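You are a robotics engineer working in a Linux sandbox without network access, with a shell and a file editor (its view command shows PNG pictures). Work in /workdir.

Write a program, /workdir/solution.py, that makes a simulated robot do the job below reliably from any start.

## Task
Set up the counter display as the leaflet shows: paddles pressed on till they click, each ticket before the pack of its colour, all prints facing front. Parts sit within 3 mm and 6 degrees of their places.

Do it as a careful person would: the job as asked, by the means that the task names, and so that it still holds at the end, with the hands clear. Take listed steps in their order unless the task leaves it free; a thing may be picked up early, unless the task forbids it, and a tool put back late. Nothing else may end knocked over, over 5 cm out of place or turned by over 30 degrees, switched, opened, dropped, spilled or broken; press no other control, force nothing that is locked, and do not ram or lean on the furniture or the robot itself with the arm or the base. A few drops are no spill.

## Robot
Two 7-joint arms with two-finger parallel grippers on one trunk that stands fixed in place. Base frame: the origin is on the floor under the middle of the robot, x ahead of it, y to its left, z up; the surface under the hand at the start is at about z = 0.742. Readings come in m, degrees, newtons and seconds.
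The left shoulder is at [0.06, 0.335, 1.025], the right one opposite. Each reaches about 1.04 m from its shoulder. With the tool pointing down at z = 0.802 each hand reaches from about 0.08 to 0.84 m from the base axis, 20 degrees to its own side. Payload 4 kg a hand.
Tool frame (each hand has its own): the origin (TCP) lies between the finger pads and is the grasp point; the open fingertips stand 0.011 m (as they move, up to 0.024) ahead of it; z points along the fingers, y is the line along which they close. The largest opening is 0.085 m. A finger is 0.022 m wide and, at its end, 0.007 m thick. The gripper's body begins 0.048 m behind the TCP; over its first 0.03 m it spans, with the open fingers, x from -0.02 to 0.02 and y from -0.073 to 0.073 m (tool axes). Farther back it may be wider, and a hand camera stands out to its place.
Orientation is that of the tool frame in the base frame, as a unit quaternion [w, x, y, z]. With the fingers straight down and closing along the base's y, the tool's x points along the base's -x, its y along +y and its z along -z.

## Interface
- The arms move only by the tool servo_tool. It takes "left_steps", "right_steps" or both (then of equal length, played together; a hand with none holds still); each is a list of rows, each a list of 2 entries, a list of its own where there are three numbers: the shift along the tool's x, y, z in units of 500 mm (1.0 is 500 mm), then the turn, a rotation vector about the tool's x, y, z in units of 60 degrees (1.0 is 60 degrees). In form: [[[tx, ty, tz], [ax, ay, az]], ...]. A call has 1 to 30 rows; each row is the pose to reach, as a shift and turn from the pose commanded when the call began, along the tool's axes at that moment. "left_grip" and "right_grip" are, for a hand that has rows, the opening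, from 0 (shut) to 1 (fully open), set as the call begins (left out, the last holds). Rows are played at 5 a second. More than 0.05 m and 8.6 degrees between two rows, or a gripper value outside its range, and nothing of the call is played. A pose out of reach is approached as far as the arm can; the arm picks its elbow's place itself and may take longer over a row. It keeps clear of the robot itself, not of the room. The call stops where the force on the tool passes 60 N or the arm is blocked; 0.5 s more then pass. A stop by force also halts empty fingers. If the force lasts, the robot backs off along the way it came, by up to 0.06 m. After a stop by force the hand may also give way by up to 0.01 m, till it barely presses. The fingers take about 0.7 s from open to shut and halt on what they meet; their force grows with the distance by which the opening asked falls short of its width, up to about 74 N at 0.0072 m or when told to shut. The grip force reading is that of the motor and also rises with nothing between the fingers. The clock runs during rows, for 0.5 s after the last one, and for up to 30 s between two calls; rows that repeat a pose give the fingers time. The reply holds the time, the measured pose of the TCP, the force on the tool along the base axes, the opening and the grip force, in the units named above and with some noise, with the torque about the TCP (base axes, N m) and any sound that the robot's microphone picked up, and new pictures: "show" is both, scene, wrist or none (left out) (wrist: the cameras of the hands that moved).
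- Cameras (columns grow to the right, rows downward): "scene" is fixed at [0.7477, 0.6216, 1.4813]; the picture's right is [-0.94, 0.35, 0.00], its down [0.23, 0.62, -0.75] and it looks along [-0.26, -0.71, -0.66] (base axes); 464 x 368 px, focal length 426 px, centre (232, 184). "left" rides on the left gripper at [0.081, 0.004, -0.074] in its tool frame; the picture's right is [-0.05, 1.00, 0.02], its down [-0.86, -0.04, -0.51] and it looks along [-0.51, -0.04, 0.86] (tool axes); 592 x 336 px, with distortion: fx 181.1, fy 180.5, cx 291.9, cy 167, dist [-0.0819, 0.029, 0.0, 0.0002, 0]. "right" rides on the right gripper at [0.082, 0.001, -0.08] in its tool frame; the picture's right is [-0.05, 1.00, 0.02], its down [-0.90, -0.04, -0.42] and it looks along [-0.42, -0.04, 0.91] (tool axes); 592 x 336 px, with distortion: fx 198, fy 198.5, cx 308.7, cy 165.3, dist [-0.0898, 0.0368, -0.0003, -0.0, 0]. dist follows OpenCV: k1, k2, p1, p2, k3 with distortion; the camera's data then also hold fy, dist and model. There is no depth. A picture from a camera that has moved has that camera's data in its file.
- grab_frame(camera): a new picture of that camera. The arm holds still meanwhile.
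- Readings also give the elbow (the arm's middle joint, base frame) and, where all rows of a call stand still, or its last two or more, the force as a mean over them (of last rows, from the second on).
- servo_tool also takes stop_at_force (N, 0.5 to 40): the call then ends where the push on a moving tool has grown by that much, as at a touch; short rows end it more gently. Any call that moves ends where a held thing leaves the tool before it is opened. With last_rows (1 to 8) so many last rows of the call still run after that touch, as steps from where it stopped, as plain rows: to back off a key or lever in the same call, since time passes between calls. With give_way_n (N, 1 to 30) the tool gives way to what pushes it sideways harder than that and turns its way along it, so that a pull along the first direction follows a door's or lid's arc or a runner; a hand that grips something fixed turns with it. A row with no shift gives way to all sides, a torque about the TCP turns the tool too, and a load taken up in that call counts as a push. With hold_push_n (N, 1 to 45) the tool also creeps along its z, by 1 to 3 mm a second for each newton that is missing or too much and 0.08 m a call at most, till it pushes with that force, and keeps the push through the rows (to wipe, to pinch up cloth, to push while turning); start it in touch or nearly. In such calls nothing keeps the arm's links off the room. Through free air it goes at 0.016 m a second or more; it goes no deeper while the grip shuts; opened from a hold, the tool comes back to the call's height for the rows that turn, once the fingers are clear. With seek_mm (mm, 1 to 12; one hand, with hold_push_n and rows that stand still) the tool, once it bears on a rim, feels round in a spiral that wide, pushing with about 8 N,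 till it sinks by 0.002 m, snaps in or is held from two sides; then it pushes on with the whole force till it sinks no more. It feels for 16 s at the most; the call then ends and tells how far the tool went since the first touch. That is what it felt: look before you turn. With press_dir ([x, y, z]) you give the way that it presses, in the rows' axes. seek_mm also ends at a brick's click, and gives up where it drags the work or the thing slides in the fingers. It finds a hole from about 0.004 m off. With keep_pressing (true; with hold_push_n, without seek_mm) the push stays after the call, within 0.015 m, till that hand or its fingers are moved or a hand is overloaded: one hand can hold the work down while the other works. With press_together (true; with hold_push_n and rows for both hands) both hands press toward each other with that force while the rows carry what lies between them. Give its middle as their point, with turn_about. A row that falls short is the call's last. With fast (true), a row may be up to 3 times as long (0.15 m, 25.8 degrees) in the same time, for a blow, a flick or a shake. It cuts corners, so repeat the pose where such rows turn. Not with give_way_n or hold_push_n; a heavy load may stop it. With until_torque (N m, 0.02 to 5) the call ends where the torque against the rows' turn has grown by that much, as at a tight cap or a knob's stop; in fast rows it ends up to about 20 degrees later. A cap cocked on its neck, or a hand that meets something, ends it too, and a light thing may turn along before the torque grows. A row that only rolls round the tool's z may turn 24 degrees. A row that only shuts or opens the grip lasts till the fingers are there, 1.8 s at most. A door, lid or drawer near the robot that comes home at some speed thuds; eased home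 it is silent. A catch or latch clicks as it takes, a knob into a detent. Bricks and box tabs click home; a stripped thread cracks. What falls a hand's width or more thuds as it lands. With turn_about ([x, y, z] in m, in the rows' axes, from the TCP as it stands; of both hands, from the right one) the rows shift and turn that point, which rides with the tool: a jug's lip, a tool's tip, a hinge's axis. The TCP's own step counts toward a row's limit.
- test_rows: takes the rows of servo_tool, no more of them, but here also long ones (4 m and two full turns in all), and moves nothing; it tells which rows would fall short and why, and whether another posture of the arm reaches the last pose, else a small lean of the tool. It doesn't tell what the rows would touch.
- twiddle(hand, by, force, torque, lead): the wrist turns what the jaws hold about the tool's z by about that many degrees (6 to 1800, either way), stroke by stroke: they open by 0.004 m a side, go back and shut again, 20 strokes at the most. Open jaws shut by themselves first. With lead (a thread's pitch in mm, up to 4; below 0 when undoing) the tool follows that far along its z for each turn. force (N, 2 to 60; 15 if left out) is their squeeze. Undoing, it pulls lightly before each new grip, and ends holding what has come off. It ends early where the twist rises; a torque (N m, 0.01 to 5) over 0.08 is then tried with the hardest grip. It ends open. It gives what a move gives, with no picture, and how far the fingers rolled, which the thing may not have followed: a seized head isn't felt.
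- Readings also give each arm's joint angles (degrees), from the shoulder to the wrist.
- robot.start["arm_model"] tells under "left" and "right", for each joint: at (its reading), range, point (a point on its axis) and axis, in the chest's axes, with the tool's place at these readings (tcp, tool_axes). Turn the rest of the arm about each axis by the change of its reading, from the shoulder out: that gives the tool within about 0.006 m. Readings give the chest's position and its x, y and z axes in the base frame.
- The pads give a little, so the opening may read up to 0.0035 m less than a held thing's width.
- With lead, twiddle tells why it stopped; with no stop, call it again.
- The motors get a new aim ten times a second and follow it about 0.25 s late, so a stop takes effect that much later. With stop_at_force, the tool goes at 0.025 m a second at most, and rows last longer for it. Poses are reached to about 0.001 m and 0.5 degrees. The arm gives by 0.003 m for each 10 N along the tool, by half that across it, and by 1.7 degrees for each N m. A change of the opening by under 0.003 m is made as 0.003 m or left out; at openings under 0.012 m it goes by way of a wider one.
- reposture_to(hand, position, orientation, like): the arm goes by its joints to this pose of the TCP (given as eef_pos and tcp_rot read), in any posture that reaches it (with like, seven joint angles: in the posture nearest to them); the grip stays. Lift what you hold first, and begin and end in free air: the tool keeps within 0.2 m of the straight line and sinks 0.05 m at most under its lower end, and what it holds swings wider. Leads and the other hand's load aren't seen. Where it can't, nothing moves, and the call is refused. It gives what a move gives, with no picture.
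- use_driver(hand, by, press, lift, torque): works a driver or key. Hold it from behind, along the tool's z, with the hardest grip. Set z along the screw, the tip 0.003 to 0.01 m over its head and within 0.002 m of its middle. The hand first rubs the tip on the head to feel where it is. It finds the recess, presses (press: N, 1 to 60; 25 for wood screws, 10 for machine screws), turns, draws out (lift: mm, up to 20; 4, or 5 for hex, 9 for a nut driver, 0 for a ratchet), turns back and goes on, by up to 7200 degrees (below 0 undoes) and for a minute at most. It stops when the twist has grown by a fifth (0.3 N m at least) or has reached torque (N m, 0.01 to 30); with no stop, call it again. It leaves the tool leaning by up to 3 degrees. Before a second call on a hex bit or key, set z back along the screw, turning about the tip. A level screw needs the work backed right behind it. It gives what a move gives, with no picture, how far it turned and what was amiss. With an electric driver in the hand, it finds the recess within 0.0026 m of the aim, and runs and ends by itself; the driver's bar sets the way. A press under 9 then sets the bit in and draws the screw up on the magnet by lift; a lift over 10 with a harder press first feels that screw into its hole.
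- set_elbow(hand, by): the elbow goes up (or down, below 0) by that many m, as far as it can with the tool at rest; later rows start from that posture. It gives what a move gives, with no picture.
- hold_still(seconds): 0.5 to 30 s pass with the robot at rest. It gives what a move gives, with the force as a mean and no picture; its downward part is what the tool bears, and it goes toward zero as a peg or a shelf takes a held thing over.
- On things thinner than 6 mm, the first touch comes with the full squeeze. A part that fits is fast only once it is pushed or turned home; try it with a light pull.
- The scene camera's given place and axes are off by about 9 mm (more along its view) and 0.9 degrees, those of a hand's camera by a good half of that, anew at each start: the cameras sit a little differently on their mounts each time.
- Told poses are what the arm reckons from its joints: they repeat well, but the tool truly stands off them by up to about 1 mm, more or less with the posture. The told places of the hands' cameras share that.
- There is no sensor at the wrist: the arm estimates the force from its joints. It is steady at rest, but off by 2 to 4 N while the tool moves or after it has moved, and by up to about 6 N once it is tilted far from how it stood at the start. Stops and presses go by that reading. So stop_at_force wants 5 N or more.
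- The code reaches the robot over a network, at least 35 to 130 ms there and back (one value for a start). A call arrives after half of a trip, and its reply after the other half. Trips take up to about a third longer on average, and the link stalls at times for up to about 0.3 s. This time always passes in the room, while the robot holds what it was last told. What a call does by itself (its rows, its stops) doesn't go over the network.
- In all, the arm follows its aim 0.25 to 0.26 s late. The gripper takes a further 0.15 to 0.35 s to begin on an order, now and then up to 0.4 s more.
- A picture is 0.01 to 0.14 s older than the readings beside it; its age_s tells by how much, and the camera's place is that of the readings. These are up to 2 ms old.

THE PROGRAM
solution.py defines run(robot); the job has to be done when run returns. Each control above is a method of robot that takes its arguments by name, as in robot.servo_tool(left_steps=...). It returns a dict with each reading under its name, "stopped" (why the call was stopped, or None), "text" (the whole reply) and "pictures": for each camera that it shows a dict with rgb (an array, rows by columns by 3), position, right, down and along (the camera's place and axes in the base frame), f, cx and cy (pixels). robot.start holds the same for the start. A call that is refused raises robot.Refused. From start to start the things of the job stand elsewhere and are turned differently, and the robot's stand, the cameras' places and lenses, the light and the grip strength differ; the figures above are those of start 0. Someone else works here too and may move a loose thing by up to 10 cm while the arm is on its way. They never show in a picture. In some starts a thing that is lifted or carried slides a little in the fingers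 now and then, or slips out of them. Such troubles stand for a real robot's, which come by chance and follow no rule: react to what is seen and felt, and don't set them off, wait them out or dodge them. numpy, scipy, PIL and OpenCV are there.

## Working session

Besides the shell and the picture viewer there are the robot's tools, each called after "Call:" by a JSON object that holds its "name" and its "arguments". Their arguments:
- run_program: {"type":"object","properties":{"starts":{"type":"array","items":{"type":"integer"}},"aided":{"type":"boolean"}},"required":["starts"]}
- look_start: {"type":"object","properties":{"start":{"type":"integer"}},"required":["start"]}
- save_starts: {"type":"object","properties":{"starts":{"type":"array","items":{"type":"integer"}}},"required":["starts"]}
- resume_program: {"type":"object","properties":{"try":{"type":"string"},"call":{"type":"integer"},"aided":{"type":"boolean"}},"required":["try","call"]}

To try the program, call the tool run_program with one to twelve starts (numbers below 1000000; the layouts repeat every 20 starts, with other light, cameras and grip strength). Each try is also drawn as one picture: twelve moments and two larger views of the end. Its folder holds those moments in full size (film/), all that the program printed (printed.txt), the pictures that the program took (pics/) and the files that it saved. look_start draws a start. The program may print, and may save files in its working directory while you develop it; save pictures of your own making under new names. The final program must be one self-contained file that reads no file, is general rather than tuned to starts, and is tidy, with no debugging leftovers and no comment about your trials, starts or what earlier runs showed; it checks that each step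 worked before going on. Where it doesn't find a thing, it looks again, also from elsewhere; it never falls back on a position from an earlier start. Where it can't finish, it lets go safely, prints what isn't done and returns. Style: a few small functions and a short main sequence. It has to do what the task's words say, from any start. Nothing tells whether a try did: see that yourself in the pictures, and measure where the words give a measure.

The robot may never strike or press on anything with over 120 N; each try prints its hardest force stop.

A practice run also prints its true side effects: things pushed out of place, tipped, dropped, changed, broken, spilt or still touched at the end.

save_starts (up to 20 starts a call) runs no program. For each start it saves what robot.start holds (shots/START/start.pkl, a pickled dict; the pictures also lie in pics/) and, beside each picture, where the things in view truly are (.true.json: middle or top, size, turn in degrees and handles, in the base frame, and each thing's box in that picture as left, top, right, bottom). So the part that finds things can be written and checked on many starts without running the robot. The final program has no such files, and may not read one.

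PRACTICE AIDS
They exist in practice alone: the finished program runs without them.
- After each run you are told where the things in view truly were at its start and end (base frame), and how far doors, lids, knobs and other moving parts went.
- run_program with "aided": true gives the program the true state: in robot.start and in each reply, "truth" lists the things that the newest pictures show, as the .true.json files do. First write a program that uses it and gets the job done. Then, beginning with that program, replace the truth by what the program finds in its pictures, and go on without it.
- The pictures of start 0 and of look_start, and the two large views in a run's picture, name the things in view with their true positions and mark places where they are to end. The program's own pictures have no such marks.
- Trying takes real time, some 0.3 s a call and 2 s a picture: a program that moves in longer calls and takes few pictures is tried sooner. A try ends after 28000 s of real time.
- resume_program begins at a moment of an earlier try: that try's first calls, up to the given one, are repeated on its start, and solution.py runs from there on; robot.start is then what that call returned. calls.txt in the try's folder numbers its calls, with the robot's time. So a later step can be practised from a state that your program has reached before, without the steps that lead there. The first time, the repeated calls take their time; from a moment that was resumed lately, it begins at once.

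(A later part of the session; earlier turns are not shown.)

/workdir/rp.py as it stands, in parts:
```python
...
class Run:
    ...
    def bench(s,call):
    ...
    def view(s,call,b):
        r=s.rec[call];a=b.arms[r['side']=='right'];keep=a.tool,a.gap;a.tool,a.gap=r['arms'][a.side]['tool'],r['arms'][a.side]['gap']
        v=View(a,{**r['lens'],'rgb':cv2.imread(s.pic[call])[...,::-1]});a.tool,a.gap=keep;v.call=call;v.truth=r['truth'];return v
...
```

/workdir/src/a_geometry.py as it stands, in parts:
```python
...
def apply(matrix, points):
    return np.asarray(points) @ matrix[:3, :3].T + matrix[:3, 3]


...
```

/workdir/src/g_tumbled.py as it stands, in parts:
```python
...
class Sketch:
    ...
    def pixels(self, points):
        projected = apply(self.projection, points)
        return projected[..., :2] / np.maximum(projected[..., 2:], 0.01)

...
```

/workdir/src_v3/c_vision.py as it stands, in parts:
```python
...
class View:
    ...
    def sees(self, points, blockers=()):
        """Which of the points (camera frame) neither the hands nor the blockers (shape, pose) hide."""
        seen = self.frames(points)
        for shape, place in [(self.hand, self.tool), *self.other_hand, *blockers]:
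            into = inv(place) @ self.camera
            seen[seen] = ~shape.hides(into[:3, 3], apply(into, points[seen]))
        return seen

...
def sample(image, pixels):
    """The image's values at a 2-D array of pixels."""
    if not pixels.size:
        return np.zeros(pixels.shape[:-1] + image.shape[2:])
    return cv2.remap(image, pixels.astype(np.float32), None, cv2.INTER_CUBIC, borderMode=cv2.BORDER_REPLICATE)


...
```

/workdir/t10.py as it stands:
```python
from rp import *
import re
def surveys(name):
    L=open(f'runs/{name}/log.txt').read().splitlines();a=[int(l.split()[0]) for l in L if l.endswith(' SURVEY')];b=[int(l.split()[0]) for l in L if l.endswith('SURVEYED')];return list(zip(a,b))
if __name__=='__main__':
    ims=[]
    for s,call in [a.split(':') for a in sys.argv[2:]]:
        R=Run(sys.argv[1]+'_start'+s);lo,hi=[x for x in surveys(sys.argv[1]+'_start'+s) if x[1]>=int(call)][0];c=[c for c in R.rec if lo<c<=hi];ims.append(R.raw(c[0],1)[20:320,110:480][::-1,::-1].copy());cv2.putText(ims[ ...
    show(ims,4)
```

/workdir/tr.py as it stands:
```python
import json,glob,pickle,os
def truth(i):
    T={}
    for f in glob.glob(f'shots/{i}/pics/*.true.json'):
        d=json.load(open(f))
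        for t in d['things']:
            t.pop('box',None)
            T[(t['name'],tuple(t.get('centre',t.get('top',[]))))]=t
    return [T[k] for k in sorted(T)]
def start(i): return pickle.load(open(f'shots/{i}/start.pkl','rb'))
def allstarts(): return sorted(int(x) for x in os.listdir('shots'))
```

```bash
cd /workdir && cat src/h_setup.py src/i_plan.py
```

```text
# ---------------------------------------------------------------- getting to know the place

def find_base(bench):
    """The base's rough pose, from the first pictures or else from further ones."""
    counter = np.array([0.55, 0, 0.75])

    def views():
        for arm in bench.arms:
            yield View(arm, bench.robot.start["pictures"][arm.side])
        for x, arm in itertools.product((0.55, 0.4, 0.7), bench.arms):
            bench.park(bench.other(arm))
            bench.travel(arm, arm.gaze((x, 0.12 * arm.outward, counter[2]), 0, 0.38))
            yield arm.look()

    for view in views():
        place, support = spot_base(view, bench.base_shape, counter, 0.35, range(-190, 11, 4))
        if support > 0.66:
            return shift(*place[:3, 3]) @ turn("z", heading(place))
    raise Trouble("the display base was not found")


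def base_views(bench, arm):
    """Pictures of the base from several sides, each with the pose at which it shows the base."""
    bench.park(bench.other(arm))
    middle, seen = bench.base[:3, 3], []
    ahead = np.arctan2(*(middle - arm.shoulder)[1::-1]) / DEG
    for yaw, distance, pitch, aside in ((15, 0.27, 28, 0), (60, 0.21, -12, 0.07), (130, 0.17, 0, 0),
                                        (195, 0.21, 0, -0.07), (275, 0.24, 8, 0)):
        bench.travel(arm, arm.gaze(middle + (0, aside, 0), ahead + arm.outward * yaw, distance, pitch))
        view = arm.look()
        place, support = spot_base(view, bench.base_shape, middle, 0.06, heading(bench.base) + np.arange(-3, 4, 3))
        log('base view %.2f' % support)  # DEV
        if support > 0.55:
            seen.append((view, place))
    if len(seen) < 3:
        raise Trouble(f"the {arm.side} camera does not show the base clearly")
    return seen


def calibrate(bench, seen, far_views):
    """Solve for how the cameras truly sit, the base's pose and the kit's scale."""
    views = [view for view, _ in seen] + far_views
    shown = np.array([inv(view.camera) @ place for view, place in seen])
    spread = np.r_[[0.03] * 3, 1e-4, 1e-4, 0.05, [0.004, 0.004, 0.01, 0.012, 0.012, 0.012] * 2, 0.04]

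    def relatives(x, slack):
        mounts = [twist(x[6:]), twist(x[12:])]
        sized = bench.base @ twist(x) @ np.diag([1 + x[18]] * 3 + [1])
        return np.array([inv(shift(*off) @ view.told @ mounts[bench.arms.index(view.arm)]) @ sized
                         for view, off in zip(views, slack.reshape(-1, 3))])

    def misfit(x):
        error = relatives(x * spread, np.zeros(3 * len(seen))) / (1 + x[18] * spread[18]) - shown
        return np.r_[(error[:, :3] * (100, 100, 100, 1000)).ravel(), x]

    rough = least_squares(misfit, np.zeros(19), loss="soft_l1").x * spread
    fine, support = fit([(view, bench.base_shape, ()) for view in views], lambda x: relatives(rough + x[:19], x[19:]),
                        np.r_[spread, [0.0008] * 3 * len(views)], (4, 4, 3, 3, 2, 2, 1.5))
    if support < 0.55:
        raise Trouble("the pictures of the base do not agree")
    x = rough + fine[:19]
    log('calibrated', support, x * 1000, 'slack', fine[19:].std() * 1000)  # DEV
    bench.base, bench.scale = bench.base @ twist(x), bench.scale * (1 + x[18])
    teeth = apply(bench.base, bench.scale * box(range(-96, 97, SLOT_PITCH), (-53.7, 63.1), [15.4]))
    for arm, error in zip(bench.arms, (x[6:], x[12:])):
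        arm.mount_error = twist(error)
        colours = np.vstack([view.values(view.rgb, teeth) for view, _ in seen if view.arm is arm])
        arm.grey = np.float32(np.nanmedian(colours, 0) / TOOTH_COLOUR)


def find_leaflet(bench, views):
    middle = bench.base[:3, 3] + (0.25, 0, 0)
    layers = Layers(views, "white", middle - 0.55, middle + 0.55, 4 * MM)
    place, = distinct(scan(layers, LEAFLET, np.eye(4), bench.table, range(-136, -43, 2), 1), 1)
    return refine(views, LEAFLET, place, (10, 10, 2, 1, 0.2, 3), (6, 5, 4, 3, 2))


def read_order(bench, arm, views):
    """The packs' colours from left to right, as the leaflet's view from above shows them."""
    panel = box(np.arange(*PLAN_PANEL[0]), [0], np.arange(*PLAN_PANEL[1])) * MM
    target = bench.base[:3, 3] + (0.3, -0.06, 0.1)
    for yaw in (0, -15, 15, -30):
        bench.travel(arm, arm.gaze(target, yaw, 0.33, 35))
        views = views + [arm.look()]
        place, support = find_leaflet(bench, views)
        if support > 0.55:
            bench.leaflet, points = place, apply(place @ LEAFLET_FACE, panel)
            spots = {colour: panel[views[-1].shades(points, colour) > 0.5, 0] for colour in PACKS}
            log('leaflet %.2f' % support, {c: len(x) for c, x in spots.items()})  # DEV
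            if min(map(len, spots.values())) > 30:
                return sorted(PACKS, key=lambda colour: np.median(spots[colour]))
            target = points.mean(0) + (0, 0, 0.06)
    raise Trouble("the leaflet could not be read")


def seats(order, scale):
    """Every part's seat, in the order of the leaflet's steps."""
    borders, rows = lanes(order)
    places = ([(DIVIDER, x, DIVIDER_Y, 90) for x in borders[::-1]]
              + [(PADDLE, x, stud_y - 16, 0) for _, x, stud_y in rows[::-1]]
              + [(FENCE, 0, FENCE_Y, 0)]
              + [(pack(colour), x, PACK_FRONT_Y + PACKS[colour][1] / 2, 0) for colour, x, _ in rows]
              + [(ticket(colour), x, TICKET_Y, 0) for colour, x, _ in rows]
              + [(SIGN, 0, SIGN_Y, 0)])
    return [Seat(kind, shift(x * scale, y * scale) @ turn("z", yaw)) for kind, x, y, yaw in places]


def get_ready(bench):
    """Look over the counter, read the leaflet and find the parts."""
    bench.base = find_base(bench)
    seen, surveys = [], {}
    for arm in bench.arms:
        seen += base_views(bench, arm)
        surveys[arm.outward] = look_round(bench, arm, bench.board(arm.outward))
    calibrate(bench, seen, surveys[1] + surveys[-1])
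    order = read_order(bench, bench.arms[1], [seen[0][0], surveys[1][0], surveys[-1][0]])
    log('order', order)  # DEV
    bench.base_shape, bench.seats = Shape(base_solids(order), bench.scale), seats(order, bench.scale)
    shapes = {seat.kind: Shape(seat.kind.solids, bench.scale) for seat in bench.seats}
    bench.parts = [Part(seat.kind, shapes[seat.kind], -1 if seat.kind.prints else 1) for seat in bench.seats]
    for side, views in surveys.items():
        identify(bench, views, bench.board(side), [part for part in bench.parts if part.side == side])


# ---------------------------------------------------------------- choosing grasps

STAND_OFF, WELL_BACK = shift(z=-0.055), shift(z=-0.13)
LEAST_PAD_AREA = 20     # square mm
HAND_OVER_COST = 5


@dataclass(eq=False)
class Grasp:
    cost: float
    hold: np.ndarray        # the tool's pose in the part's frame
    width: float
    style: tuple            # the same for grasps that differ only in depth
    arm: Arm = None
    openings: tuple = ()    # one for each place at which it has been tried

    def __lt__(self, other):
        return self.cost < other.cost

    def plus(self, cost, **changes):
        return replace(self, cost=self.cost + cost, **changes)

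    @property
    def wide(self):
        return min(self.width + 0.02, FULL_OPENING)


def pad_area(shape, hold, width):
    """How much of the pads lies on the part, in square mm."""
    pad = box(np.arange(-10, 11, 2), [0], fingertip(width) / MM - np.arange(0.5, 37)) * MM
    return 2 * min((shape.distance(apply(hold @ shift(y=y), pad)) < 0).sum() for y in span(0, width - MM))


@lru_cache(None)
def all_grasps(kind, shape):
    """The ways to hold a part, the firmest first."""
    grasps = []
    for (axis, point, width), tilt, depth in itertools.product(
            kind.grips, range(-180, 180, 15), (15, 10, 5, 1.5, -1.5, -5)):
        spot, width = np.multiply(point, shape.scale), width * shape.scale
        closing = {"x": turn("z", 90), "y": np.eye(4), "z": turn("x", 90)}[axis]
        hold = shift(*spot) @ closing @ turn("y", tilt) @ DOWN @ shift(z=depth * MM - fingertip(width))
        area = pad_area(shape, hold, width) if width < FULL_OPENING - 0.005 else 0
        if area > LEAST_PAD_AREA and clearance(hand_bodies(hold, width + 0.004)[:1], [(shape, np.eye(4))], MM) >= MM:
            cost = max(0, 500 / area - 1) + norm(spot - shape.filling.mean(0)) / 0.05 + 2 * (axis != "y")
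            grasps += [Grasp(cost, hold @ turn("z", flip), width, (axis, point, tilt, flip)) for flip in (0, 180)
                       if clearance([(CAMERA_HOUSING, hold @ turn("z", flip))], [(shape, np.eye(4))], 0.005) >= 0.005]
    return sorted(grasps)


def leaning(bench, part, place, grasp):
    lean = np.arccos(np.clip(-place[2, :3] @ grasp.hold[:3, 2], -1, 1)) / DEG
    return grasp.plus((lean / 30) ** 2 if lean < 80 else np.inf)


def reaching(bench, part, place, grasp):
    tool = place @ grasp.hold
    stations = tool, tool @ STAND_OFF, shift(z=part.kind.guide * MM + 0.03) @ tool
    return grasp.plus(sum(grasp.arm.posture(station)[0] for station in stations) / 3)


def fitting(bench, part, place, grasp):
    """The grasp with the opening that best suits the room there is at this place."""
    tool, bodies, options = place @ grasp.hold, bench.bodies(part), [grasp.plus(np.inf)]
    floor = min(lowest([(part.shape, place)]), bench.floors[0] + HOLDER_HEIGHT * bench.scale)
    if lowest(hand_bodies(tool, grasp.width)) > floor - 0.3 * MM:
        for spare in (0.006, 0.009, 0.013, 0.02):
            opening = min(grasp.width + spare, FULL_OPENING)
            hand = hand_bodies(tool, opening) + hand_bodies(tool @ STAND_OFF, opening) + hand_bodies(tool, grasp.width)
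            room = clearance(hand, bodies, 0.012)
            if room < -0.3 * MM:
                break
            cost = 0.008 / max(room, 0.5 * MM) + 0.012 / (opening - grasp.width) - 1.25
            options.append(grasp.plus(cost, openings=(*grasp.openings, opening)))
    return min(options)


def rerank(grasps, rate):
    """Grasps that come cheapest first, rated further only as far as needed, again cheapest first."""
    rated = []
    for grasp in grasps:
        while rated and not grasp < rated[0]:
            yield heapq.heappop(rated)
        grasp = rate(grasp)
        if grasp.cost < np.inf:
            heapq.heappush(rated, grasp)
    yield from sorted(rated)


def grasps_at(bench, part, arm, places, count):
    """The best few styles of grasp that this arm has for the part at all of these places."""
    grasps, best = (replace(grasp, arm=arm) for grasp in all_grasps(part.kind, part.shape)), {}
    for rate, place in itertools.product((leaning, reaching, fitting), places):
        grasps = rerank(grasps, partial(rate, bench, part, place))
    for grasp in grasps:
        best.setdefault(grasp.style, grasp)
        if len(best) == count:
            break
    return list(best.values())


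def can_share(one, two):
    """Whether two hands can hold the part at once, each coming and going freely."""
    if norm(apply(one.hold, (0, 0, -0.12)) - apply(two.hold, (0, 0, -0.12))) < 0.16:
        return False
    hands = [hand_bodies(grasp.hold, grasp.width) + hand_bodies(grasp.hold, grasp.wide)
             + hand_bodies(grasp.hold @ shift(z=-0.025), grasp.wide) for grasp in (one, two)]
    return clearance(*hands, 0.005) >= 0.005


def relay(bench, part, goal, limit):
    """The cheapest chain of grasps, hand to hand, that takes the part to the goal: (cost, grasps)."""
    takes, puts = ([grasp for arm in bench.arms for grasp in grasps_at(bench, part, arm, [place], 30)]
                   for place in (part.place, goal))
    pairs = [(take.cost + put.cost + HAND_OVER_COST * (1 + 1.5 * (take.arm is put.arm)), take, put)
             for take in takes for put in puts]
    middles = sorted({grasp.style: grasp for grasp in all_grasps(part.kind, part.shape)[::-1]
                      if grasp.style[2] % 45 == 0}.values())
    shares = lru_cache(None)(can_share)
    for cost, take, put in sorted(pair for pair in pairs if pair[0] < limit):
        if take.arm is not put.arm and shares(take, put):
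            return cost, [take, put]
        for middle in middles if take.arm is put.arm else ():
            if shares(take, middle) and shares(middle, put):
                return cost, [take, replace(middle, arm=bench.other(take.arm)), put]
    return np.inf, []


def plan(bench, parts, seat):
    """The easiest way to get one of the parts to the seat: (part, grasps, goal in the base's frame).

    A part that has fallen over or lies on the base is taken sooner.
    """
    least, best = np.inf, None
    urgency = {part: 7 * (part.place[2, 2] < 0.9) + 15 * (clearance([(part.shape, part.place)], bench.bodies()[:1]) < 0.02)
               for part in parts}
    for part, goal, arm in itertools.product(parts, seat.goals, bench.arms):
        for grasp in grasps_at(bench, part, arm, [part.place, bench.base @ goal], 1):
            if grasp.cost - urgency[part] < least:
                least, best = grasp.cost - urgency[part], (part, [grasp], goal)
    for part, goal in itertools.product(parts, seat.goals):
        if least + urgency[part] > 1.5 * HAND_OVER_COST:
            cost, grasps = relay(bench, part, bench.base @ goal, least + urgency[part])
            if grasps:
                least, best = cost - urgency[part], (part, grasps, goal)
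    if best is None:
        raise Trouble(f"there is no way to grasp the {seat.kind.name}")
    log('==== PLAN', seat.kind.name, '%.1f' % least, *['| %s %s %s %s' % (g.arm.side[0], g.style, g.hold[:3, 3] * 1000, np.multiply(g.openings, 1000)) for g in best[1]])  # DEV
    return best


def meeting_place(bench, part, grasps):
    """A pose of the part, above the counter in front of the base, at which both arms can hold it."""
    options = []
    for rotation in Rotation.random(2000, random_state=0).as_matrix():
        place = pose(apply(bench.base, (0, -0.13, 0)), rotation) @ shift(*-part.shape.middle)
        ways = [rotation @ grasp.hold[:3, 2] for grasp in grasps]
        inward = sum(-way[1] * grasp.arm.outward for way, grasp in zip(ways, grasps))
        if inward > 0 and max(way[2] for way in ways) < 0.2:
            bodies = [(part.shape, place)] + [body for g in grasps for body in hand_bodies(place @ g.hold, g.wide)]
            place = shift(z=bench.base[2, 3] + CROSSING_HEIGHT - lowest(bodies)) @ place
            strain = sum(g.arm.posture(place @ g.hold @ back)[0] for g in grasps for back in (np.eye(4), WELL_BACK))
            options.append((strain / 2 - 3 * inward + 20 * apply(place, part.shape.middle)[2], place))
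    for rise, (cost, place) in itertools.product((0, 0.06, 0.12), sorted(options, key=lambda option: option[0])[:15]):
        hands = [body for grasp in grasps for back in (np.eye(4), WELL_BACK)
                 for body in hand_bodies(shift(z=rise) @ place @ grasp.hold @ back, grasp.wide)]
        if cost < np.inf and clearance(hands, bench.bodies(part), 0.02) >= 0.02:
            return shift(z=rise) @ place
    raise Trouble(f"the hands find no place to pass the {part.kind.name}")


def take_watch(bench, arm, place):
    """Bring the other hand's camera to where it sees the face of the held part at this pose."""
    watcher, shape, options = bench.other(arm), arm.part.shape, []
    points = apply(place, shape.points[shape.points[:, 2] < 0.06][::3])
    blockers = bench.bodies() + hand_bodies(arm.tool, arm.gap)
    for yaw, pitch, distance in itertools.product(range(0, 360, 15), (20, 40), (0.24, 0.29, 0.35)):
        tool = watcher.gaze(points.mean(0), yaw, distance, pitch, 0.1)
        awkward, eye = watcher.posture(tool)[0], (tool @ watcher.mount)[:3, 3]
        if awkward < np.inf:
            hidden = np.any([body.hides(apply(inv(at), eye), apply(inv(at), points)) for body, at in blockers], 0).mean()
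            aslant = 1 - abs(unit(eye - points.mean(0)) @ place[:3, 1])
            away = max(0, (points[0, 1] - eye[1]) * watcher.outward)
            options.append((awkward + 5 * hidden + 5 * aslant + 12 * distance + 10 * away, tool))
    for _, tool in sorted(options, key=lambda option: option[0]):
        if bench.can_reach(watcher, tool):
            log('watch %.2f' % _, apply(inv(place), (tool @ watcher.mount)[:3, 3]) * 1000)  # DEV
            return bench.travel(watcher, tool)
    raise Trouble("the other hand finds no place to watch from")
```

```bash
cd /workdir && cat src/j_watch.py src/k_handle.py src/xdev.py
```

```text
# ---------------------------------------------------------------- watching the work

def misfit(shape, a, b):
    """How far apart the shape's corners are at two poses."""
    return norm(apply(a, shape.corners) - apply(b, shape.corners), axis=1).max()


def follow_base(bench, views, blockers):
    """Take note if the views show that the base has been moved."""
    place, support = refine(views, bench.base_shape, bench.base, (3, 3, 0.01, 0.01, 0.01, 1), (5, 4, 3, 2), blockers)
    log('   base %.2f %.1f' % (support, misfit(bench.base_shape, place, bench.base) * 1000))  # DEV
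    if support < 0.5:
        found, _ = spot_base(views[-1], bench.base_shape, bench.base[:3, 3], 0.12, heading(place) + np.arange(-40, 41, 4))
        found = shift(*found[:2, 3], place[2, 3]) @ turn("z", heading(found))
        found, better = refine(views, bench.base_shape, found, (3, 3, 0.01, 0.01, 0.01, 1), (5, 4, 3, 2), blockers)
        place = found if better > max(0.5, support + 0.1) else bench.base
    if misfit(bench.base_shape, place, bench.base) > 0.0025:
        log('BASE MOVED', (inv(bench.base) @ place)[:3, 3] * 1000, heading(inv(bench.base) @ place))  # DEV
        bench.move_base(place)


def register(bench, view, blockers):
    """Shift a view by the small error that the base shows it to have."""
    middle = shift(*view.tool[:3, 3])

    def offset(x):
        return middle @ twist(x) @ inv(middle)

    x, support = fit([(view, bench.base_shape, blockers)], lambda x: [inv(offset(x) @ view.camera) @ bench.base],
                     [0.001] * 3 + [0.002] * 3, (4, 3, 2, 1.5))
    log('   register', view.arm.side[0], '%.2f' % support, x[:3] * 1000, x[3:] / DEG)  # DEV
    view.told, view.tool = offset(x) @ view.told, offset(x) @ view.tool


def look_with_both(bench, arm):
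    other = bench.other(arm)
    return [arm.look(hand_bodies(other.tool, other.gap)), other.look(hand_bodies(arm.tool, arm.gap))]


def look_at_base(bench, arm, part, place):
    """Views from this hand and the other, made to agree on the base; the part is thought to be at the place."""
    views, blockers = look_with_both(bench, arm), bench.bodies(part)[1:] + [(part.shape, place)]
    follow_base(bench, views, blockers)
    for view in views:
        register(bench, view, blockers)
    return views


def agreement(views, part, place, blockers):
    """How well the views bear out the part's outline and colour at this pose; short edges count nearly as long ones."""
    shape, total, weights = part.shape, 0, 0.1
    for view in views:
        relative = inv(view.camera) @ place
        index = view.edges(shape, relative, blockers)
        _, _, offset, strength, length = view.match(shape, relative, index, 1.5)
        good = (abs(offset) < 1) * np.minimum(strength / 25, 1)
        if part.kind.colour in HUES:
            inside = shape.points[index] + np.clip(shape.middle - shape.points[index], -2 * MM, 2 * MM)
            good *= np.clip(0.2 + 1.6 * np.nan_to_num(view.shades(apply(place, inside), part.kind.colour)), 0, 1)
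        way = abs(shape.tangents[index]).argmax(1)
        weight = length / (np.bincount(way, length, 3)[way] + 15) ** 0.75
        total, weights = total + weight @ good, weights + weight.sum()
    return total / weights


def locate_held(bench, arm, views):
    """Where the views, this hand's first, show the held part, which may have slid or turned between the pads."""
    part, blockers, fits = arm.part, bench.bodies(), []
    tool, across = views[0].tool, abs(arm.held[1, :3]) > 0.7
    swivels = across | [False, False, part.kind is SIGN and across[0]]
    sliding = np.r_[np.where(across, 0.01, 4), np.where(swivels, 6, 0.01)]
    for x, z, angle in np.unique([slip * size for slip in np.diag((0.005, 0.005, 7)) for size in range(-3, 4)], axis=0):
        start = tool @ shift(x, 0, z) @ turn("y", angle) @ arm.held
        slid, _ = refine(views, part.shape, start, sliding, (5, 4, 3, 2), blockers, inv(arm.held)[:3, 3])
        place, _ = refine(views, part.shape, slid, [0.6] * 6, (3, 2, 1.5), blockers)
        unmoved = misfit(part.shape, slid, tool @ arm.held) < 0.003
        fits.append((agreement(views, part, place, blockers) + 0.06 * unmoved, slid, place))
    _, slid, place = max(fits, key=lambda entry: entry[0])
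    d = inv(tool) @ slid @ inv(arm.held)  # DEV
    log('held %.2f like %.2f' % (_, likeness(views, part, place, blockers)), 'slid', d[[0, 2], 3] * 1000, '%.1f' % (rotvec(d)[1] / DEG), where(part, place))  # DEV
    arm.held = inv(tool) @ slid
    if part.kind.colour in HUES and likeness(views, part, place, blockers) < 0.5:
        arm.lose_part()
    return place


def locate_over_base(bench, arm):
    return locate_held(bench, arm, look_at_base(bench, arm, arm.part, arm.tool @ arm.held))


# ---------------------------------------------------------------- handling the parts

def close_on(part, place, grasp):
    """Move in from the stand-off and grip the part; a soft one only lightly."""
    arm = grasp.arm
    arm.move(place @ grasp.hold @ shift(z=-0.04))
    arm.move(place @ grasp.hold, 0.025, stop_at_force=8)
    reached = grasp.hold @ shift(z=(inv(place @ grasp.hold) @ arm.tool)[2, 3])
    opening, asked = arm.gap, max(0, grasp.width - (0.001 if part.kind.is_soft else 0.0045))
    if pad_area(part.shape, reached, grasp.width) > 0.3 * pad_area(part.shape, grasp.hold, grasp.width):
        arm.grip(asked)
        arm.empty_gap = 0 if part.kind.is_soft else asked + 0.8 * MM
        if arm.empty_gap < arm.gap < grasp.width + 0.002:
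            arm.part, arm.held = part, inv(grasp.hold)
            return
        arm.grip(opening)
    arm.move(arm.tool @ STAND_OFF)
    raise Trouble(f"the fingers did not get hold of the {part.kind.name}")


def let_go(arm, opening):
    arm.part.last_seen, arm.part = arm.tool[:3, 3], None
    arm.grip(opening)
    arm.move(arm.tool @ STAND_OFF, 0.06)


def pick(bench, part, grasp):
    arm = grasp.arm
    bench.park(bench.other(arm))
    bench.open_hand(arm, grasp.openings[0])
    bench.travel(arm, part.place @ grasp.hold @ STAND_OFF)
    place, score = confirm(bench, part, [arm.look()], part.place, (1.5, 1.5, 0.3, 0.5, 0.2, 1.5))
    log('pregrasp %.2f' % score, (inv(part.place) @ place)[:3, 3] * 1000, rotvec(inv(part.place) @ place) / DEG, where(part, place))  # DEV
    if score < 0.25 or misfit(part.shape, place, part.place) > 0.006:
        raise Trouble(f"the {part.kind.name} is not where it was")
    close_on(part, place, grasp)
    bench.note(part, None)
    arm.move(shift(z=0.03) @ arm.tool, 0.05)


def hand_over(bench, part, given, taken):
    """Pass the part from one hand to the other, which grips it anew."""
    giver, taker = given.arm, taken.arm
    place = meeting_place(bench, part, (given, taken))
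    bench.travel(giver, place @ inv(giver.held))
    bench.open_hand(taker, taken.wide)
    bench.travel(taker, place @ taken.hold @ WELL_BACK)
    place = locate_held(bench, giver, look_with_both(bench, giver))
    taker.move(place @ taken.hold @ STAND_OFF, 0.06)
    close_on(part, locate_held(bench, giver, look_with_both(bench, giver)), taken)
    let_go(giver, given.wide)
    giver.move(giver.tool @ inv(STAND_OFF) @ WELL_BACK)
    bench.park(giver)


def align(bench, arm, goal):
    """Correct the hand's pose until both cameras see the held part at the goal (in the base's frame)."""
    for _ in range(4):
        place = locate_over_base(bench, arm)
        arm.move(bench.base @ goal @ inv(place) @ arm.tool, 0.05)
        log('off %.1f' % (misfit(arm.part.shape, place, bench.base @ goal) * 1000))  # DEV
        if misfit(arm.part.shape, place, bench.base @ goal) < 0.0025:
            return


def lower(arm, depth):
    """Take the held part straight down; a rigid one that lands on a rim feels round for the way in."""
    bottom = shift(z=-depth) @ arm.tool
    arm.move(bottom, 0.012, stop_at_force=7)
    if arm.tool[2, 3] - bottom[2, 3] > 0.006 and not arm.part.kind.is_soft:
        arm.follow([arm.tool] * 3, hold_push_n=8, seek_mm=2, press_dir=(-arm.tool[2, :3]).tolist())


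def put(bench, part, grasp, goal):
    """Lower the held part to its goal, and let go once it is seen to be there."""
    arm, height = grasp.arm, part.kind.guide * bench.scale + 0.004
    above = shift(z=height) @ goal
    bench.travel(arm, shift(z=0.028) @ bench.base @ above @ inv(arm.held))
    take_watch(bench, arm, bench.base @ above)
    for nudge in [(0, 0), (0, 0), (-MM, 0), (MM, 0), (0, MM), (0, -MM)] * 2:
        align(bench, arm, above @ shift(*nudge))
        start = arm.tool
        lower(arm, height + MM)
        error = apply(inv(bench.base @ goal) @ locate_over_base(bench, arm), part.shape.corners) - part.shape.corners
        log('DOWN', error.mean(0) * 1000, abs(error).max(0) * 1000)  # DEV
        if (abs(error) < (0.0035, 0.0035, 0.0055)).all():
            return let_go(arm, min(grasp.openings[-1], grasp.width + 0.009))
        arm.move(shift(z=0.006) @ start, 0.04)
    raise Trouble(f"the {part.kind.name} does not go into its place")


def check(bench, arm, part, goal):
    """Look whether the part that has been let go sits at its goal."""
    views = look_at_base(bench, arm, part, bench.base @ goal)
    place, support = refine(views, part.shape, bench.base @ goal, [2] * 6, (4, 3, 2, 1.5), bench.bodies(part))
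    log('VERIFY %.2f %.2f' % (support, likeness(views, part, place, bench.bodies(part))), (inv(bench.base @ goal) @ place)[:3, 3] * 1000, rotvec(inv(bench.base @ goal) @ place) / DEG, where(part, bench.base @ goal))  # DEV
    if support > 0.4:
        face_up(bench, part, place, views)
    if not part.seat:
        raise Trouble(f"the {part.kind.name} does not sit in its place")


def press_home(bench, seat):
    """Press a paddle's foot down on its stud with the shut fingertips until it clicks."""
    foot = bench.base @ seat.goal @ shift(0, 19 * bench.scale, 12 * bench.scale)
    options = []
    for arm, yaw, tilt in itertools.product(bench.arms, (0, 180), (0, -8, 8)):
        tool = foot @ turn("z", yaw) @ turn("y", tilt) @ DOWN @ shift(z=-fingertip(0))
        distance, angle = apart(tool, arm.tool)
        options.append((arm.posture(shift(z=0.05) @ tool)[0] + abs(tilt) / 2 + 5 * distance + angle / 90, arm, tool))
    _, arm, tool = min(options, key=lambda option: option[0])
    bench.park(bench.other(arm))
    bench.open_hand(arm, 0)
    bench.travel(arm, shift(z=0.012) @ tool)
    arm.sounds = ""
    arm.move(tool, 0.012, stop_at_force=7)
    for force in (18, 32, 45):
        if not has_clicked(arm):
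            arm.follow([arm.tool] * 10, hold_push_n=force)
    seat.has_clicked = has_clicked(arm)
    arm.move(shift(z=0.07) @ arm.tool, 0.06)
    if not seat.has_clicked:
        raise Trouble("a paddle has not clicked")


def has_clicked(arm):
    return "snap" in arm.sounds or "click" in arm.sounds


def set_down(bench, arm):
    """Free the hand: lower what it holds on to a clear spot of the counter beside the base."""
    middle = apply(arm.tool @ arm.held, arm.part.shape.middle)
    for x, y, yaw in itertools.product((0, -0.08, 0.08), (-0.15, 0.135), range(0, 360, 45)):
        tool = shift(*apply(bench.base, (x, y, 0))) @ turn("z", yaw) @ shift(*-middle) @ arm.tool
        tool = shift(z=bench.table - lowest(arm.bodies(tool))) @ tool
        if bench.is_clear(arm, tool, 0.008) and bench.route(arm, shift(z=0.04) @ tool):
            bench.travel(arm, shift(z=0.04) @ tool)
            break
    arm.move(shift(z=bench.table - lowest(arm.bodies(arm.tool))) @ arm.tool, 0.02, stop_at_force=7)
    let_go(arm, arm.gap + 0.009)


# ---------------------------------------------------------------- the job

def fill(bench, seat):
    """Take a part of the right kind to the seat."""
    parts = [part for part in bench.parts if part.kind is seat.kind and not part.seat]
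    for part in parts:
        if not part.front_known:
            inspect(bench, part)
    part, grasps, goal = plan(bench, parts, seat)
    bench.concern = part
    pick(bench, part, grasps[0])
    for given, taken in zip(grasps, grasps[1:]):
        hand_over(bench, part, given, taken)
    arm = grasps[-1].arm
    arm.sounds = ""
    put(bench, part, grasps[-1], goal)
    seat.has_clicked = has_clicked(arm)
    check(bench, arm, part, goal)
    bench.concern = None


def carry_on(bench):
    """Put right what the last setback has left, and fill the open seats in their order."""
    for arm in bench.arms:
        if arm.part:
            bench.park(bench.other(arm))
            set_down(bench, arm)
    if bench.concern:
        survey(bench, bench.concern.last_seen)
        bench.concern = None
    while bench.open_seats():
        for part in bench.parts:
            if part.place is None:
                search(bench, part)
        for seat in bench.open_seats()[:1]:
            if any(part.seat is seat for part in bench.parts):
                press_home(bench, seat)
            else:
                fill(bench, seat)


def attempt(step, bench, tries):
    """Run a step, again after each setback."""
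    for _ in range(tries):
        try:
            step(bench)
            return True
        except Trouble as trouble:
            log('TROUBLE', trouble)  # DEV
            print("Setback:", trouble)
    return False


def stand_clear(bench):
    for arm in bench.arms:
        if arm.part:
            set_down(bench, arm)
    for arm in bench.arms:
        bench.park(arm)


def run(robot):
    bench = Bench(robot)
    hook(bench)  # DEV
    if not attempt(get_ready, bench, 2):
        return print("Not done: the display has not been started.")
    attempt(carry_on, bench, 8)
    attempt(stand_clear, bench, 3)
    missing = [seat.kind.name for seat in bench.open_seats()]
    print("Not done: " + ", ".join(missing) if missing else "The display is set up.")

import pickle,time,os
np.set_printoptions(precision=1,suppress=True,linewidth=250)
DEV={'calls':0,'truth':[],'views':[]}
def log(*a): open('log.txt','a').write('%d '%DEV['calls']+' '.join(' '.join(map(str,a)).split()).replace('[ ','[')+'\n')
def extra(r):
    return ' | '.join(l for l in r['text'].splitlines() if 'joints allow' not in l and not l.startswith(('left_','right_','clock','chest','truth')))[:300]
def where(part,place=None):
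    place=part.place if place is None else place;c=apply(place,part.shape.middle)
    T=[t for t in DEV['truth'] if part.kind.name.split()[-1] in t['name'] and 'board' not in t['name'] and 'centre' in t]
    if not T: return 'at %s %.0f'%(c*1000,heading(place))
    t=min(T,key=lambda t:norm(c-t['centre']))
    return 'TRUE-this %s yaw %.0f tilt %s'%((t['centre']-c)*1000,(t['yaw']+90*(part.kind is DIVIDER)-heading(place)+180)%360-180,t['tilt'])
class Spy:
    def __init__(s,r): s.r=r;s.start=r.start;s.Refused=r.Refused
    def __getattr__(s,n):
        def f(**k):
            r=getattr(s.r,n)(**k);DEV['calls']+=1
            if n=='grab_frame' and r.get('truth'): DEV['truth']=r['truth']
            if 'hold_push_n' in k: open('push.txt','a').write(r['text'].split('truth')[0]+'\n\n')
            return r
        return f
def hook(bench):
    bench.robot=Spy(bench.robot);DEV['bench']=bench
    for a in bench.arms: a.robot=bench.robot
    ol=Arm.look
    def look(s,*k):
        v=ol(s,*k);b=bench
        with open('views.pkl','ab') as f: pickle.dump(dict(call=DEV['calls'],side=s.side,lens={k:x for k,x in v.lens.items() if k!='rgb'},base=b.base,scale=b.scale,leaflet=b.leaflet,parts=[(p.kind.name,p.place,p.seat and b.seats.index(p.seat),p.last_seen) for p in b.parts],arms={a.side:dict(tool=a.tool,gap=a.gap,elbow=a.elbow,joints=a.joints,mount=a.mount,mount_error=a.mount_error,grey=a.grey,held=a.held,part=a.part and b.parts.index(a.part)) for a in b.arms},truth=DEV['truth']),f)
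        return v
    Arm.look=look
```

View /workdir/start0/pics/000_scene.png

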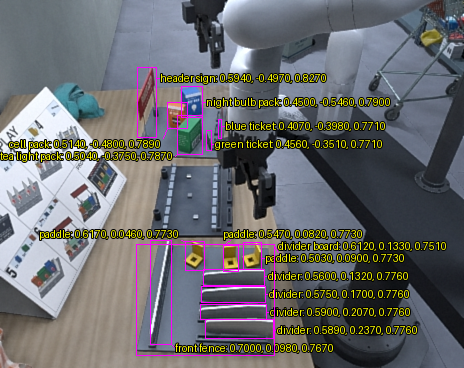

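```bash
cd /workdir && cat t11.py rp.py && cat mkdrop.py && cat lg.sh && ls runs | tail -30 && ls runs/014_start6
```

```text
"""fallen-part finder on recorded surveys; python t11.py RUN... -> /tmp/t11/*.png"""
from t10 import *
import time
TN={'orange pack':'cell pack','green pack':'tea light pack','blue pack':'night bulb pack','fence':'front fence','sign':'header sign'}
os.makedirs('/tmp/t11',exist_ok=True)
def crop(v,sh,P,txt,n=60,z=2):
    rel=inv(v.camera)@P;c=v.pixels(apply(rel,sh.middle));n=max(n,int(sh.size.max()*400));z=120/n
    im=cv2.warpAffine(np.uint8(v.lens['rgb'][...,::-1]),np.array([[z,0,120-z*c[0]],[0,z,120-z*c[1]]]),(240,240),flags=cv2.INTER_CUBIC)
    for q in v.pixels(apply(rel,sh.points[v.edges(sh,rel,())]))[::2]: cv2.circle(im,np.int32((q-c)*z+120.5),0,(255,0,255),-1)
    cv2.putText(im,txt,(2,12),0,.42,(0,255,255),1);return im
def cases(name):
    R=Run(name);L=open(f'runs/{name}/log.txt').read().splitlines()
    for lo,hi in surveys(name):
        c=[c for c in R.rec if lo<c<=hi];lost=[l.split('ABANDON ')[1] for l in L if l.startswith(f'{hi} ABANDON')]+[' '.join(l.split(' sure')[0].split()[2:-1]) for l in L if l.startswith(f'{hi} found')]
        if c and lost: yield R,c,hi,lost
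if __name__=='__main__':
  for name in sys.argv[1:]:
    known=[]
    for R,c,hi,lost in cases(name):
        b=R.bench(c[-1]);V=[R.view(k,b) for k in c];T=[t for v in V for t in v.truth if 'centre' in t];mid=np.r_[np.mean([v.camera[:2,3] for v in V],0),b.table+.03]
        for p in b.parts:
            if p.place is not None and not p.seat and p.kind.name in lost and norm(p.place[:3,3]-mid)<.25 and confirm(b,p,V,p.place)[1]<.35: p.place=None
        b.parts=[p for p in b.parts if p.place is not None]+known
        for nm in lost:
            k=b.kinds[nm];p=Part(k,b.shapes[k],1);t=time.time();C=tumbled_candidates(b,p,V,mid);t1=time.time();B=b.bodies()
            F=[refine(V,p.shape,P,(3,3,3,5,5,5),(3,3,2,1.5),B) for P in C];F=[(agreement(V,p,P,B),s,likeness(V,p,P,B),i,P) for i,(P,s) in enumerate(F)]
            if not F: print(name[9:],hi,nm,'none');continue
            a,s,l,i,P=max(F,key=lambda f:f[0]);m=apply(P,p.shape.middle);tt=min([x for x in T if x['name']==TN.get(nm,nm)],key=lambda x:norm(m-x['centre']),default=None)
            alt=max([f[0] for f in F if norm(apply(f[4],p.shape.middle)-m)>.008],default=0)
            print(name[9:],hi,nm,'ag %.2f sup %.2f like %.2f #%d alt %.2f'%(a,s,l,i,alt),'err %.1f tilt %s/%.0f'%(norm(m-tt['centre'])*1000,tt['tilt'],np.arccos(P[2,2])/DEG) if tt else 'NOTRUTH','%.0f+%.0fs'%(t1-t,time.time()-t1),flush=True)
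            cv2.imwrite(f'/tmp/t11/{name[9:]}_{hi}_{len(known)}.png',crop(V[0],p.shape,P,f'{name[9:]}:{hi} {nm} {a:.2f}'))
            if a>.4: p.place=P;known.append(p);b.parts.append(p)
"""replay: R=Run('009_start9'); b=R.bench(call); v=R.view(call,b)"""
from dev import *
import os
class Run:
    def __init__(s,name):
        s.dir='/workdir/runs/'+name;s.rec={}
        with open(s.dir+'/views.pkl','rb') as f:
            while True:
                try: r=pickle.load(f);s.rec[r['call']]=r
                except EOFError: break
        pics=sorted((int(os.path.basename(p).split('_')[0]),p) for p in glob.glob(s.dir+'/pics/*.png') if not os.path.basename(p).startswith('000'))
        s.pic=dict(zip(sorted(s.rec),[p for _,p in pics][-len(s.rec):]))
    def bench(s,call):
        r=s.rec[call];b=Bench(types.SimpleNamespace(start=pickle.load(open('/workdir/shots/0/start.pkl','rb'))))
        b.base,b.scale,b.leaflet=r['base'],r['scale'],r['leaflet'];order=('orange','green','blue');b.base_shape=Shape(base_solids(order),b.scale)
        b.seats=seats(order,b.scale);kinds={x.kind.name:x.kind for x in b.seats};b.kinds=kinds;shapes={k:Shape(k.solids,b.scale) for k in kinds.values()};b.shapes=shapes
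        for name,place,seat,last in r['parts']:
            k=kinds[name];p=Part(k,shapes[k],-1 if k.prints else 1);b.note(p,place);p.last_seen=last;p.front_known=True;b.parts.append(p)
        for a in b.arms:
            a.__dict__.update(r['arms'][a.side]);a.part=None if a.part is None else b.parts[a.part]
        return b
    def view(s,call,b):
        r=s.rec[call];a=b.arms[r['side']=='right'];keep=a.tool,a.gap;a.tool,a.gap=r['arms'][a.side]['tool'],r['arms'][a.side]['gap']
        v=View(a,{**r['lens'],'rgb':cv2.imread(s.pic[call])[...,::-1]});a.tool,a.gap=keep;v.call=call;v.truth=r['truth'];return v
    def raw(s,call,z=1):
        im=cv2.resize(cv2.imread(s.pic[call])[::-1,::-1],None,fx=z,fy=z,interpolation=cv2.INTER_CUBIC if z>1 else cv2.INTER_AREA);im=(255*(im/255)**.8).astype('u1');cv2.putText(im,f'{s.dir.split("start")[1]}:{call}',(3,14),0,.5,(0,255,255),1);return im
if __name__=='__main__':
    ims=[];z=float(sys.argv[1]);cols=int(sys.argv[2])
    for a in sys.argv[3:]:
        if '_' in a: R=Run(a)
        elif '-' in a: lo,hi=map(int,a.split('-'));ims+=[R.raw(c,z) for c in R.rec if lo<=c<=hi]
        else: ims.append(R.raw(int(a),z))
    show(ims,cols)
"""python mkdrop.py MODE 'START:word=prob,word=prob' ... -> /tmp/drop.py (dev-only drop injection). MODE collect|recover; word '*' any; max=N limits"""
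import sys
from tr import start
cfg={}
for a in sys.argv[2:]:
    n,spec=a.split(':');cfg[round(float(start(int(n))['left_eef_pos'][0]+start(int(n))['right_eef_pos'][1]),4) if n!='*' else '*']={w.split('=')[0]:float(w.split('=')[1]) for w in spec.split(',')}
open('/tmp/drop.py','w').write('''
DROPCFG=%r;COLLECT=%r
_hook=hook
def hook(bench):
    _hook(bench);st=bench.robot.start;key=round(float(st['left_eef_pos'][0]+st['right_eef_pos'][1]),4)
    cfg=DROPCFG.get(key,DROPCFG.get('*',{}));rng=np.random.default_rng(int(abs(key)*1e4+cfg.get('seed',0)));state={'at':None,'n':0,'done':[]}
    _put,_follow=put,Arm.follow
    def put2(bench,part,grasp,goal):
        p=max([v for k,v in cfg.items() if k in part.kind.name or k=='*'],default=0)
        if rng.random()<p and state['n']<cfg.get('max',99) and part not in state['done']:
            state['at']=rng.uniform(0.04,norm((bench.base@goal-grasp.arm.tool)[:2,3])+0.13);state['n']+=1;state['done'].append(part)
        try: _put(bench,part,grasp,goal)
        finally: state['at']=None
    def follow(s,poses,**k):
        if s.part and state['at'] is not None and not k:
            d=np.cumsum([norm((a-b)[:3,3]) for a,b in zip([s.tool]+poses,poses)])
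            if d[-1]<state['at']: state['at']-=d[-1]
            else:
                i=max(0,int(np.argmax(d>=state['at']))-2);state['at']=None;part=s.part
                if i: _follow(s,poses[:i])
                s.part=None;_follow(s,poses[i:i+3],**{s.side+'_grip':min(1,(s.gap+0.012)/0.085)});part.last_seen=s.tool[:3,3];s.call('hold_still',seconds=1.5)
                log('INJECTED DROP',part.kind.name,apply(inv(bench.base),s.tool[:3,3])*1000,s.sounds[-12:]);s.part=part;s.lose_part()
        return _follow(s,poses,**k)
    Arm.follow=follow;globals()['put']=put2
    _attempt=attempt;globals()['attempt']=lambda step,b,n:_attempt(step,b,n+int(cfg.get('max',8))*(step is carry_on))
    if COLLECT:
        _survey=survey
        def survey2(bench,point):
            log('SURVEY');_survey(bench,point);log('SURVEYED')
            for part in [p for p in bench.parts if p.place is None]:
                log('ABANDON',part.kind.name);bench.parts.remove(part);bench.seats.remove([s for s in bench.open_seats() if s.kind is part.kind and all(q.seat is not s for q in bench.parts)][-1])
        globals()['survey']=survey2
'''%(cfg,sys.argv[1]=='collect'))
#!/bin/sh
# lg.sh RUN from to [grep]
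awk -v a=$2 -v b=$3 '$1>=a && $1<=b' /workdir/runs/$1/log.txt | grep -E "${4:-.}" | sed -E 's/ \[(-?[0-9]+ ){6}-?[0-9]+\]//; s/the force on the tool changed by as much as was asked.*//' | cut -c1-${W:-190}
011_start2
011_start5
011_start9
012_start0
012_start5
012_start9
013_start0
013_start1
013_start10
013_start3
013_start4
013_start6
013_start7
013_start9
014_start0
014_start1
014_start10
014_start3
014_start4
014_start6
014_start7
014_start9
015_start1
015_start10
015_start13
015_start15
015_start3
015_start4
015_start7
015_start9
calls.txt
film
film.png
log.txt
pics
printed.txt
push.txt
solution.py
views.pkl
```

```bash
cd /workdir && cat dev.py | head -40 && cat t10.py && cat > t12.py <<'E'
"""rectified faces from runs"""
from rp import *
out=[]
for name in sys.argv[1:]:
    R=Run(name);best={}
    for c,r in R.rec.items():
        if not r['parts']: continue
        a=r['arms'][r['side']];eye=(a['tool']@a['mount'])[:3,3]
        for i,(nm,place,seat,_) in enumerate(r['parts']):
            for s,x in r['arms'].items():
                if x['part']==i: place=x['tool']@x['held']
            if place is None or nm in('divider','paddle','fence','sign'): continue
            loc=apply(inv(place),eye)-(0,0,.03)
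            for sg in(-1,1):
                q=sg*loc[1]/norm(loc)**3
                if q>0: best.setdefault((nm,sg),[]).append((q,c,i,place))
    row=[]
    for (nm,sg),L in sorted(best.items()):
        got=[]
        for q,c,i,place in sorted(L,key=lambda e:-e[0])[:14]:
            b=R.bench(c) if not got else b
            r=R.rec[c]
            for a in b.arms: a.__dict__.update({k:v for k,v in r['arms'][a.side].items() if k!='part'})
            v=R.view(c,b);sh=b.parts[i].shape
            X,Z=np.meshgrid(np.linspace(-.55,.55,110)*sh.size[0]*-sg,np.linspace(1.05,-.05,110)*sh.size[2])
            P=apply(place,np.stack([X,X*0+sg*(sh.size[1]/2+.0003),Z],-1).reshape(-1,3));loc=apply(inv(v.camera),P)
            B=[(b.parts[k].shape,p[1]) for k,p in enumerate(r['parts']) if p[1] is not None and k!=i]
            f=v.sees(loc[::37],B).mean();got.append((q*f**3,sample(np.float32(v.lens['rgb']),v.pixels(loc).reshape(110,110,2))))
        row.append(np.uint8(np.clip(max(got,key=lambda g:g[0])[1],0,255))[...,::-1])
    out.append(np.hstack(row+[np.zeros((110,110,3),'u1')]*(12-len(row))))
cv2.imwrite('pics/m.png',np.vstack(out))
E
OMP_NUM_THREADS=1 python t12.py 015_start7 015_start10 015_start1 015_start4 015_start13
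```

```text
import glob,pickle,types,sys,time
exec(''.join(open(f).read() for f in sorted(glob.glob('/workdir/src/[a-w]_*.py'))))
np.set_printoptions(precision=2,suppress=True,linewidth=170)
class FA:
    def __init__(s,side): s.side=side;s.mount_error=np.eye(4)
def loadv(run,names,arms):
    out=[]
    for n in names:
        r=pickle.load(open(f'/workdir/runs/{run}/{n}.pkl','rb'));side,p=list(r['pictures'].items())[0]
        a=arms.setdefault(side,FA(side))
        a.tool=pose(r[side+'_eef_pos'],Rotation.from_quat(r[side+'_tcp_rot'],scalar_first=True).as_matrix());a.gap=r[side+'_finger_gap']
        v=View(a,p);v.name=n;v.reply=r;out.append(v)
    return out
def overlay(view,items,z=3,crop=True,size=None,pad=12):
    """items: (shape, relative)"""
    px=[view.pixels(apply(rel,sh.points[view.edges(sh,rel,[])])) for sh,rel in items]
    al=np.vstack(px) if px else np.zeros((0,2));im=(255*(np.asarray(view.lens['rgb'])[...,::-1]/255)**.75).astype('u1')
    lo=np.array([0,0]);hi=np.array(im.shape[1::-1])
    if crop and len(al): lo=np.maximum(al.min(0)-pad,0).astype(int);hi=np.minimum(al.max(0)+pad,hi).astype(int)
    if size: z=min(size[0]/(hi-lo)[0],size[1]/(hi-lo)[1])
    W,H=size or ((hi-lo)*z).astype(int)
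    im=cv2.warpAffine(im,np.array([[z,0,-lo[0]*z],[0,z,-lo[1]*z]],float),(int(W),int(H)),flags=cv2.INTER_CUBIC)
    for k,p in enumerate(px):
        for q in (p-lo)*z: cv2.circle(im,tuple((q*16).astype(int).tolist()),14,[(0,0,255),(0,255,0),(255,0,255),(255,255,0)][k%4],-1,cv2.LINE_AA,4)
    return np.ascontiguousarray(im[::-1,::-1])
def show(ims,cols=2,name='m'):
    H=max(i.shape[0] for i in ims);W=max(i.shape[1] for i in ims)
    ims=[cv2.copyMakeBorder(i if i.ndim==3 else cv2.merge([i]*3),0,H-i.shape[0],0,W-i.shape[1],0) for i in ims]
    while len(ims)%cols: ims.append(ims[0]*0)
    cv2.imwrite(f'/workdir/pics/{name}.png',np.vstack([np.hstack(ims[k:k+cols]) for k in range(0,len(ims),cols)]))
def fitdims(make,D,sights,places,spread,reaches,fixed=(),sd=3.,scale=MM):
    """sights: list of views; places(x)-> relative poses; D dims dict (mm)"""
    spread=np.asarray(spread,float);x=np.zeros(len(spread));keys=[k for k in D if k not in fixed];D=dict(D)
    for reach in reaches:
        sol=make(types.SimpleNamespace(**D));sh=Shape(sol,scale,1.5*MM)
        own=np.argmin([np.abs((sh.points@p[:,:3].T+p[:,3]).max(-1))+sum(np.min(np.abs(sh.points@p[:,:3].T+p[:,3])+norm(n[:,None]-p[:,:3],axis=2),1) for n in(sh.one,sh.two)) for p in sh.planes],0)
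        B=[]
        for i,s in enumerate(sh.solids):
            pts=sh.points[own==i];tg=unit(sh.tangents[own==i]);d=s[None]-pts[:,None];t=(d*tg[:,None]).sum(2);off=norm(d-t[...,None]*tg[:,None],axis=2)
            ab=np.argsort(off,1)[:,:2];r=np.arange(len(pts));ta,tb=t[r,ab[:,0]],t[r,ab[:,1]];W=np.zeros((len(pts),len(s)));W[r,ab[:,0]]=tb/(tb-ta+1e-12);W[r,ab[:,1]]=-ta/(tb-ta+1e-12);B.append(W)
from rp import *
import re
def surveys(name):
    L=open(f'runs/{name}/log.txt').read().splitlines();a=[int(l.split()[0]) for l in L if l.endswith(' SURVEY')];b=[int(l.split()[0]) for l in L if l.endswith('SURVEYED')];return list(zip(a,b))
if __name__=='__main__':
    ims=[]
    for s,call in [a.split(':') for a in sys.argv[2:]]:
        R=Run(sys.argv[1]+'_start'+s);lo,hi=[x for x in surveys(sys.argv[1]+'_start'+s) if x[1]>=int(call)][0];c=[c for c in R.rec if lo<c<=hi];ims.append(R.raw(c[0],1)[20:320,110:480][::-1,::-1].copy());cv2.putText(ims[-1],f'{s}:{call}',(3,14),0,.5,(0,255,255),1)
    show(ims,4)Traceback (most recent call last):
  File "/workdir/t12.py", line 27, in <module>
    B=[(b.parts[k].shape,p[1]) for k,p in enumerate(r['parts']) if p[1] is not None and k!=i]
        ~~~~~~~^^^
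IndexError: list index out of range
```

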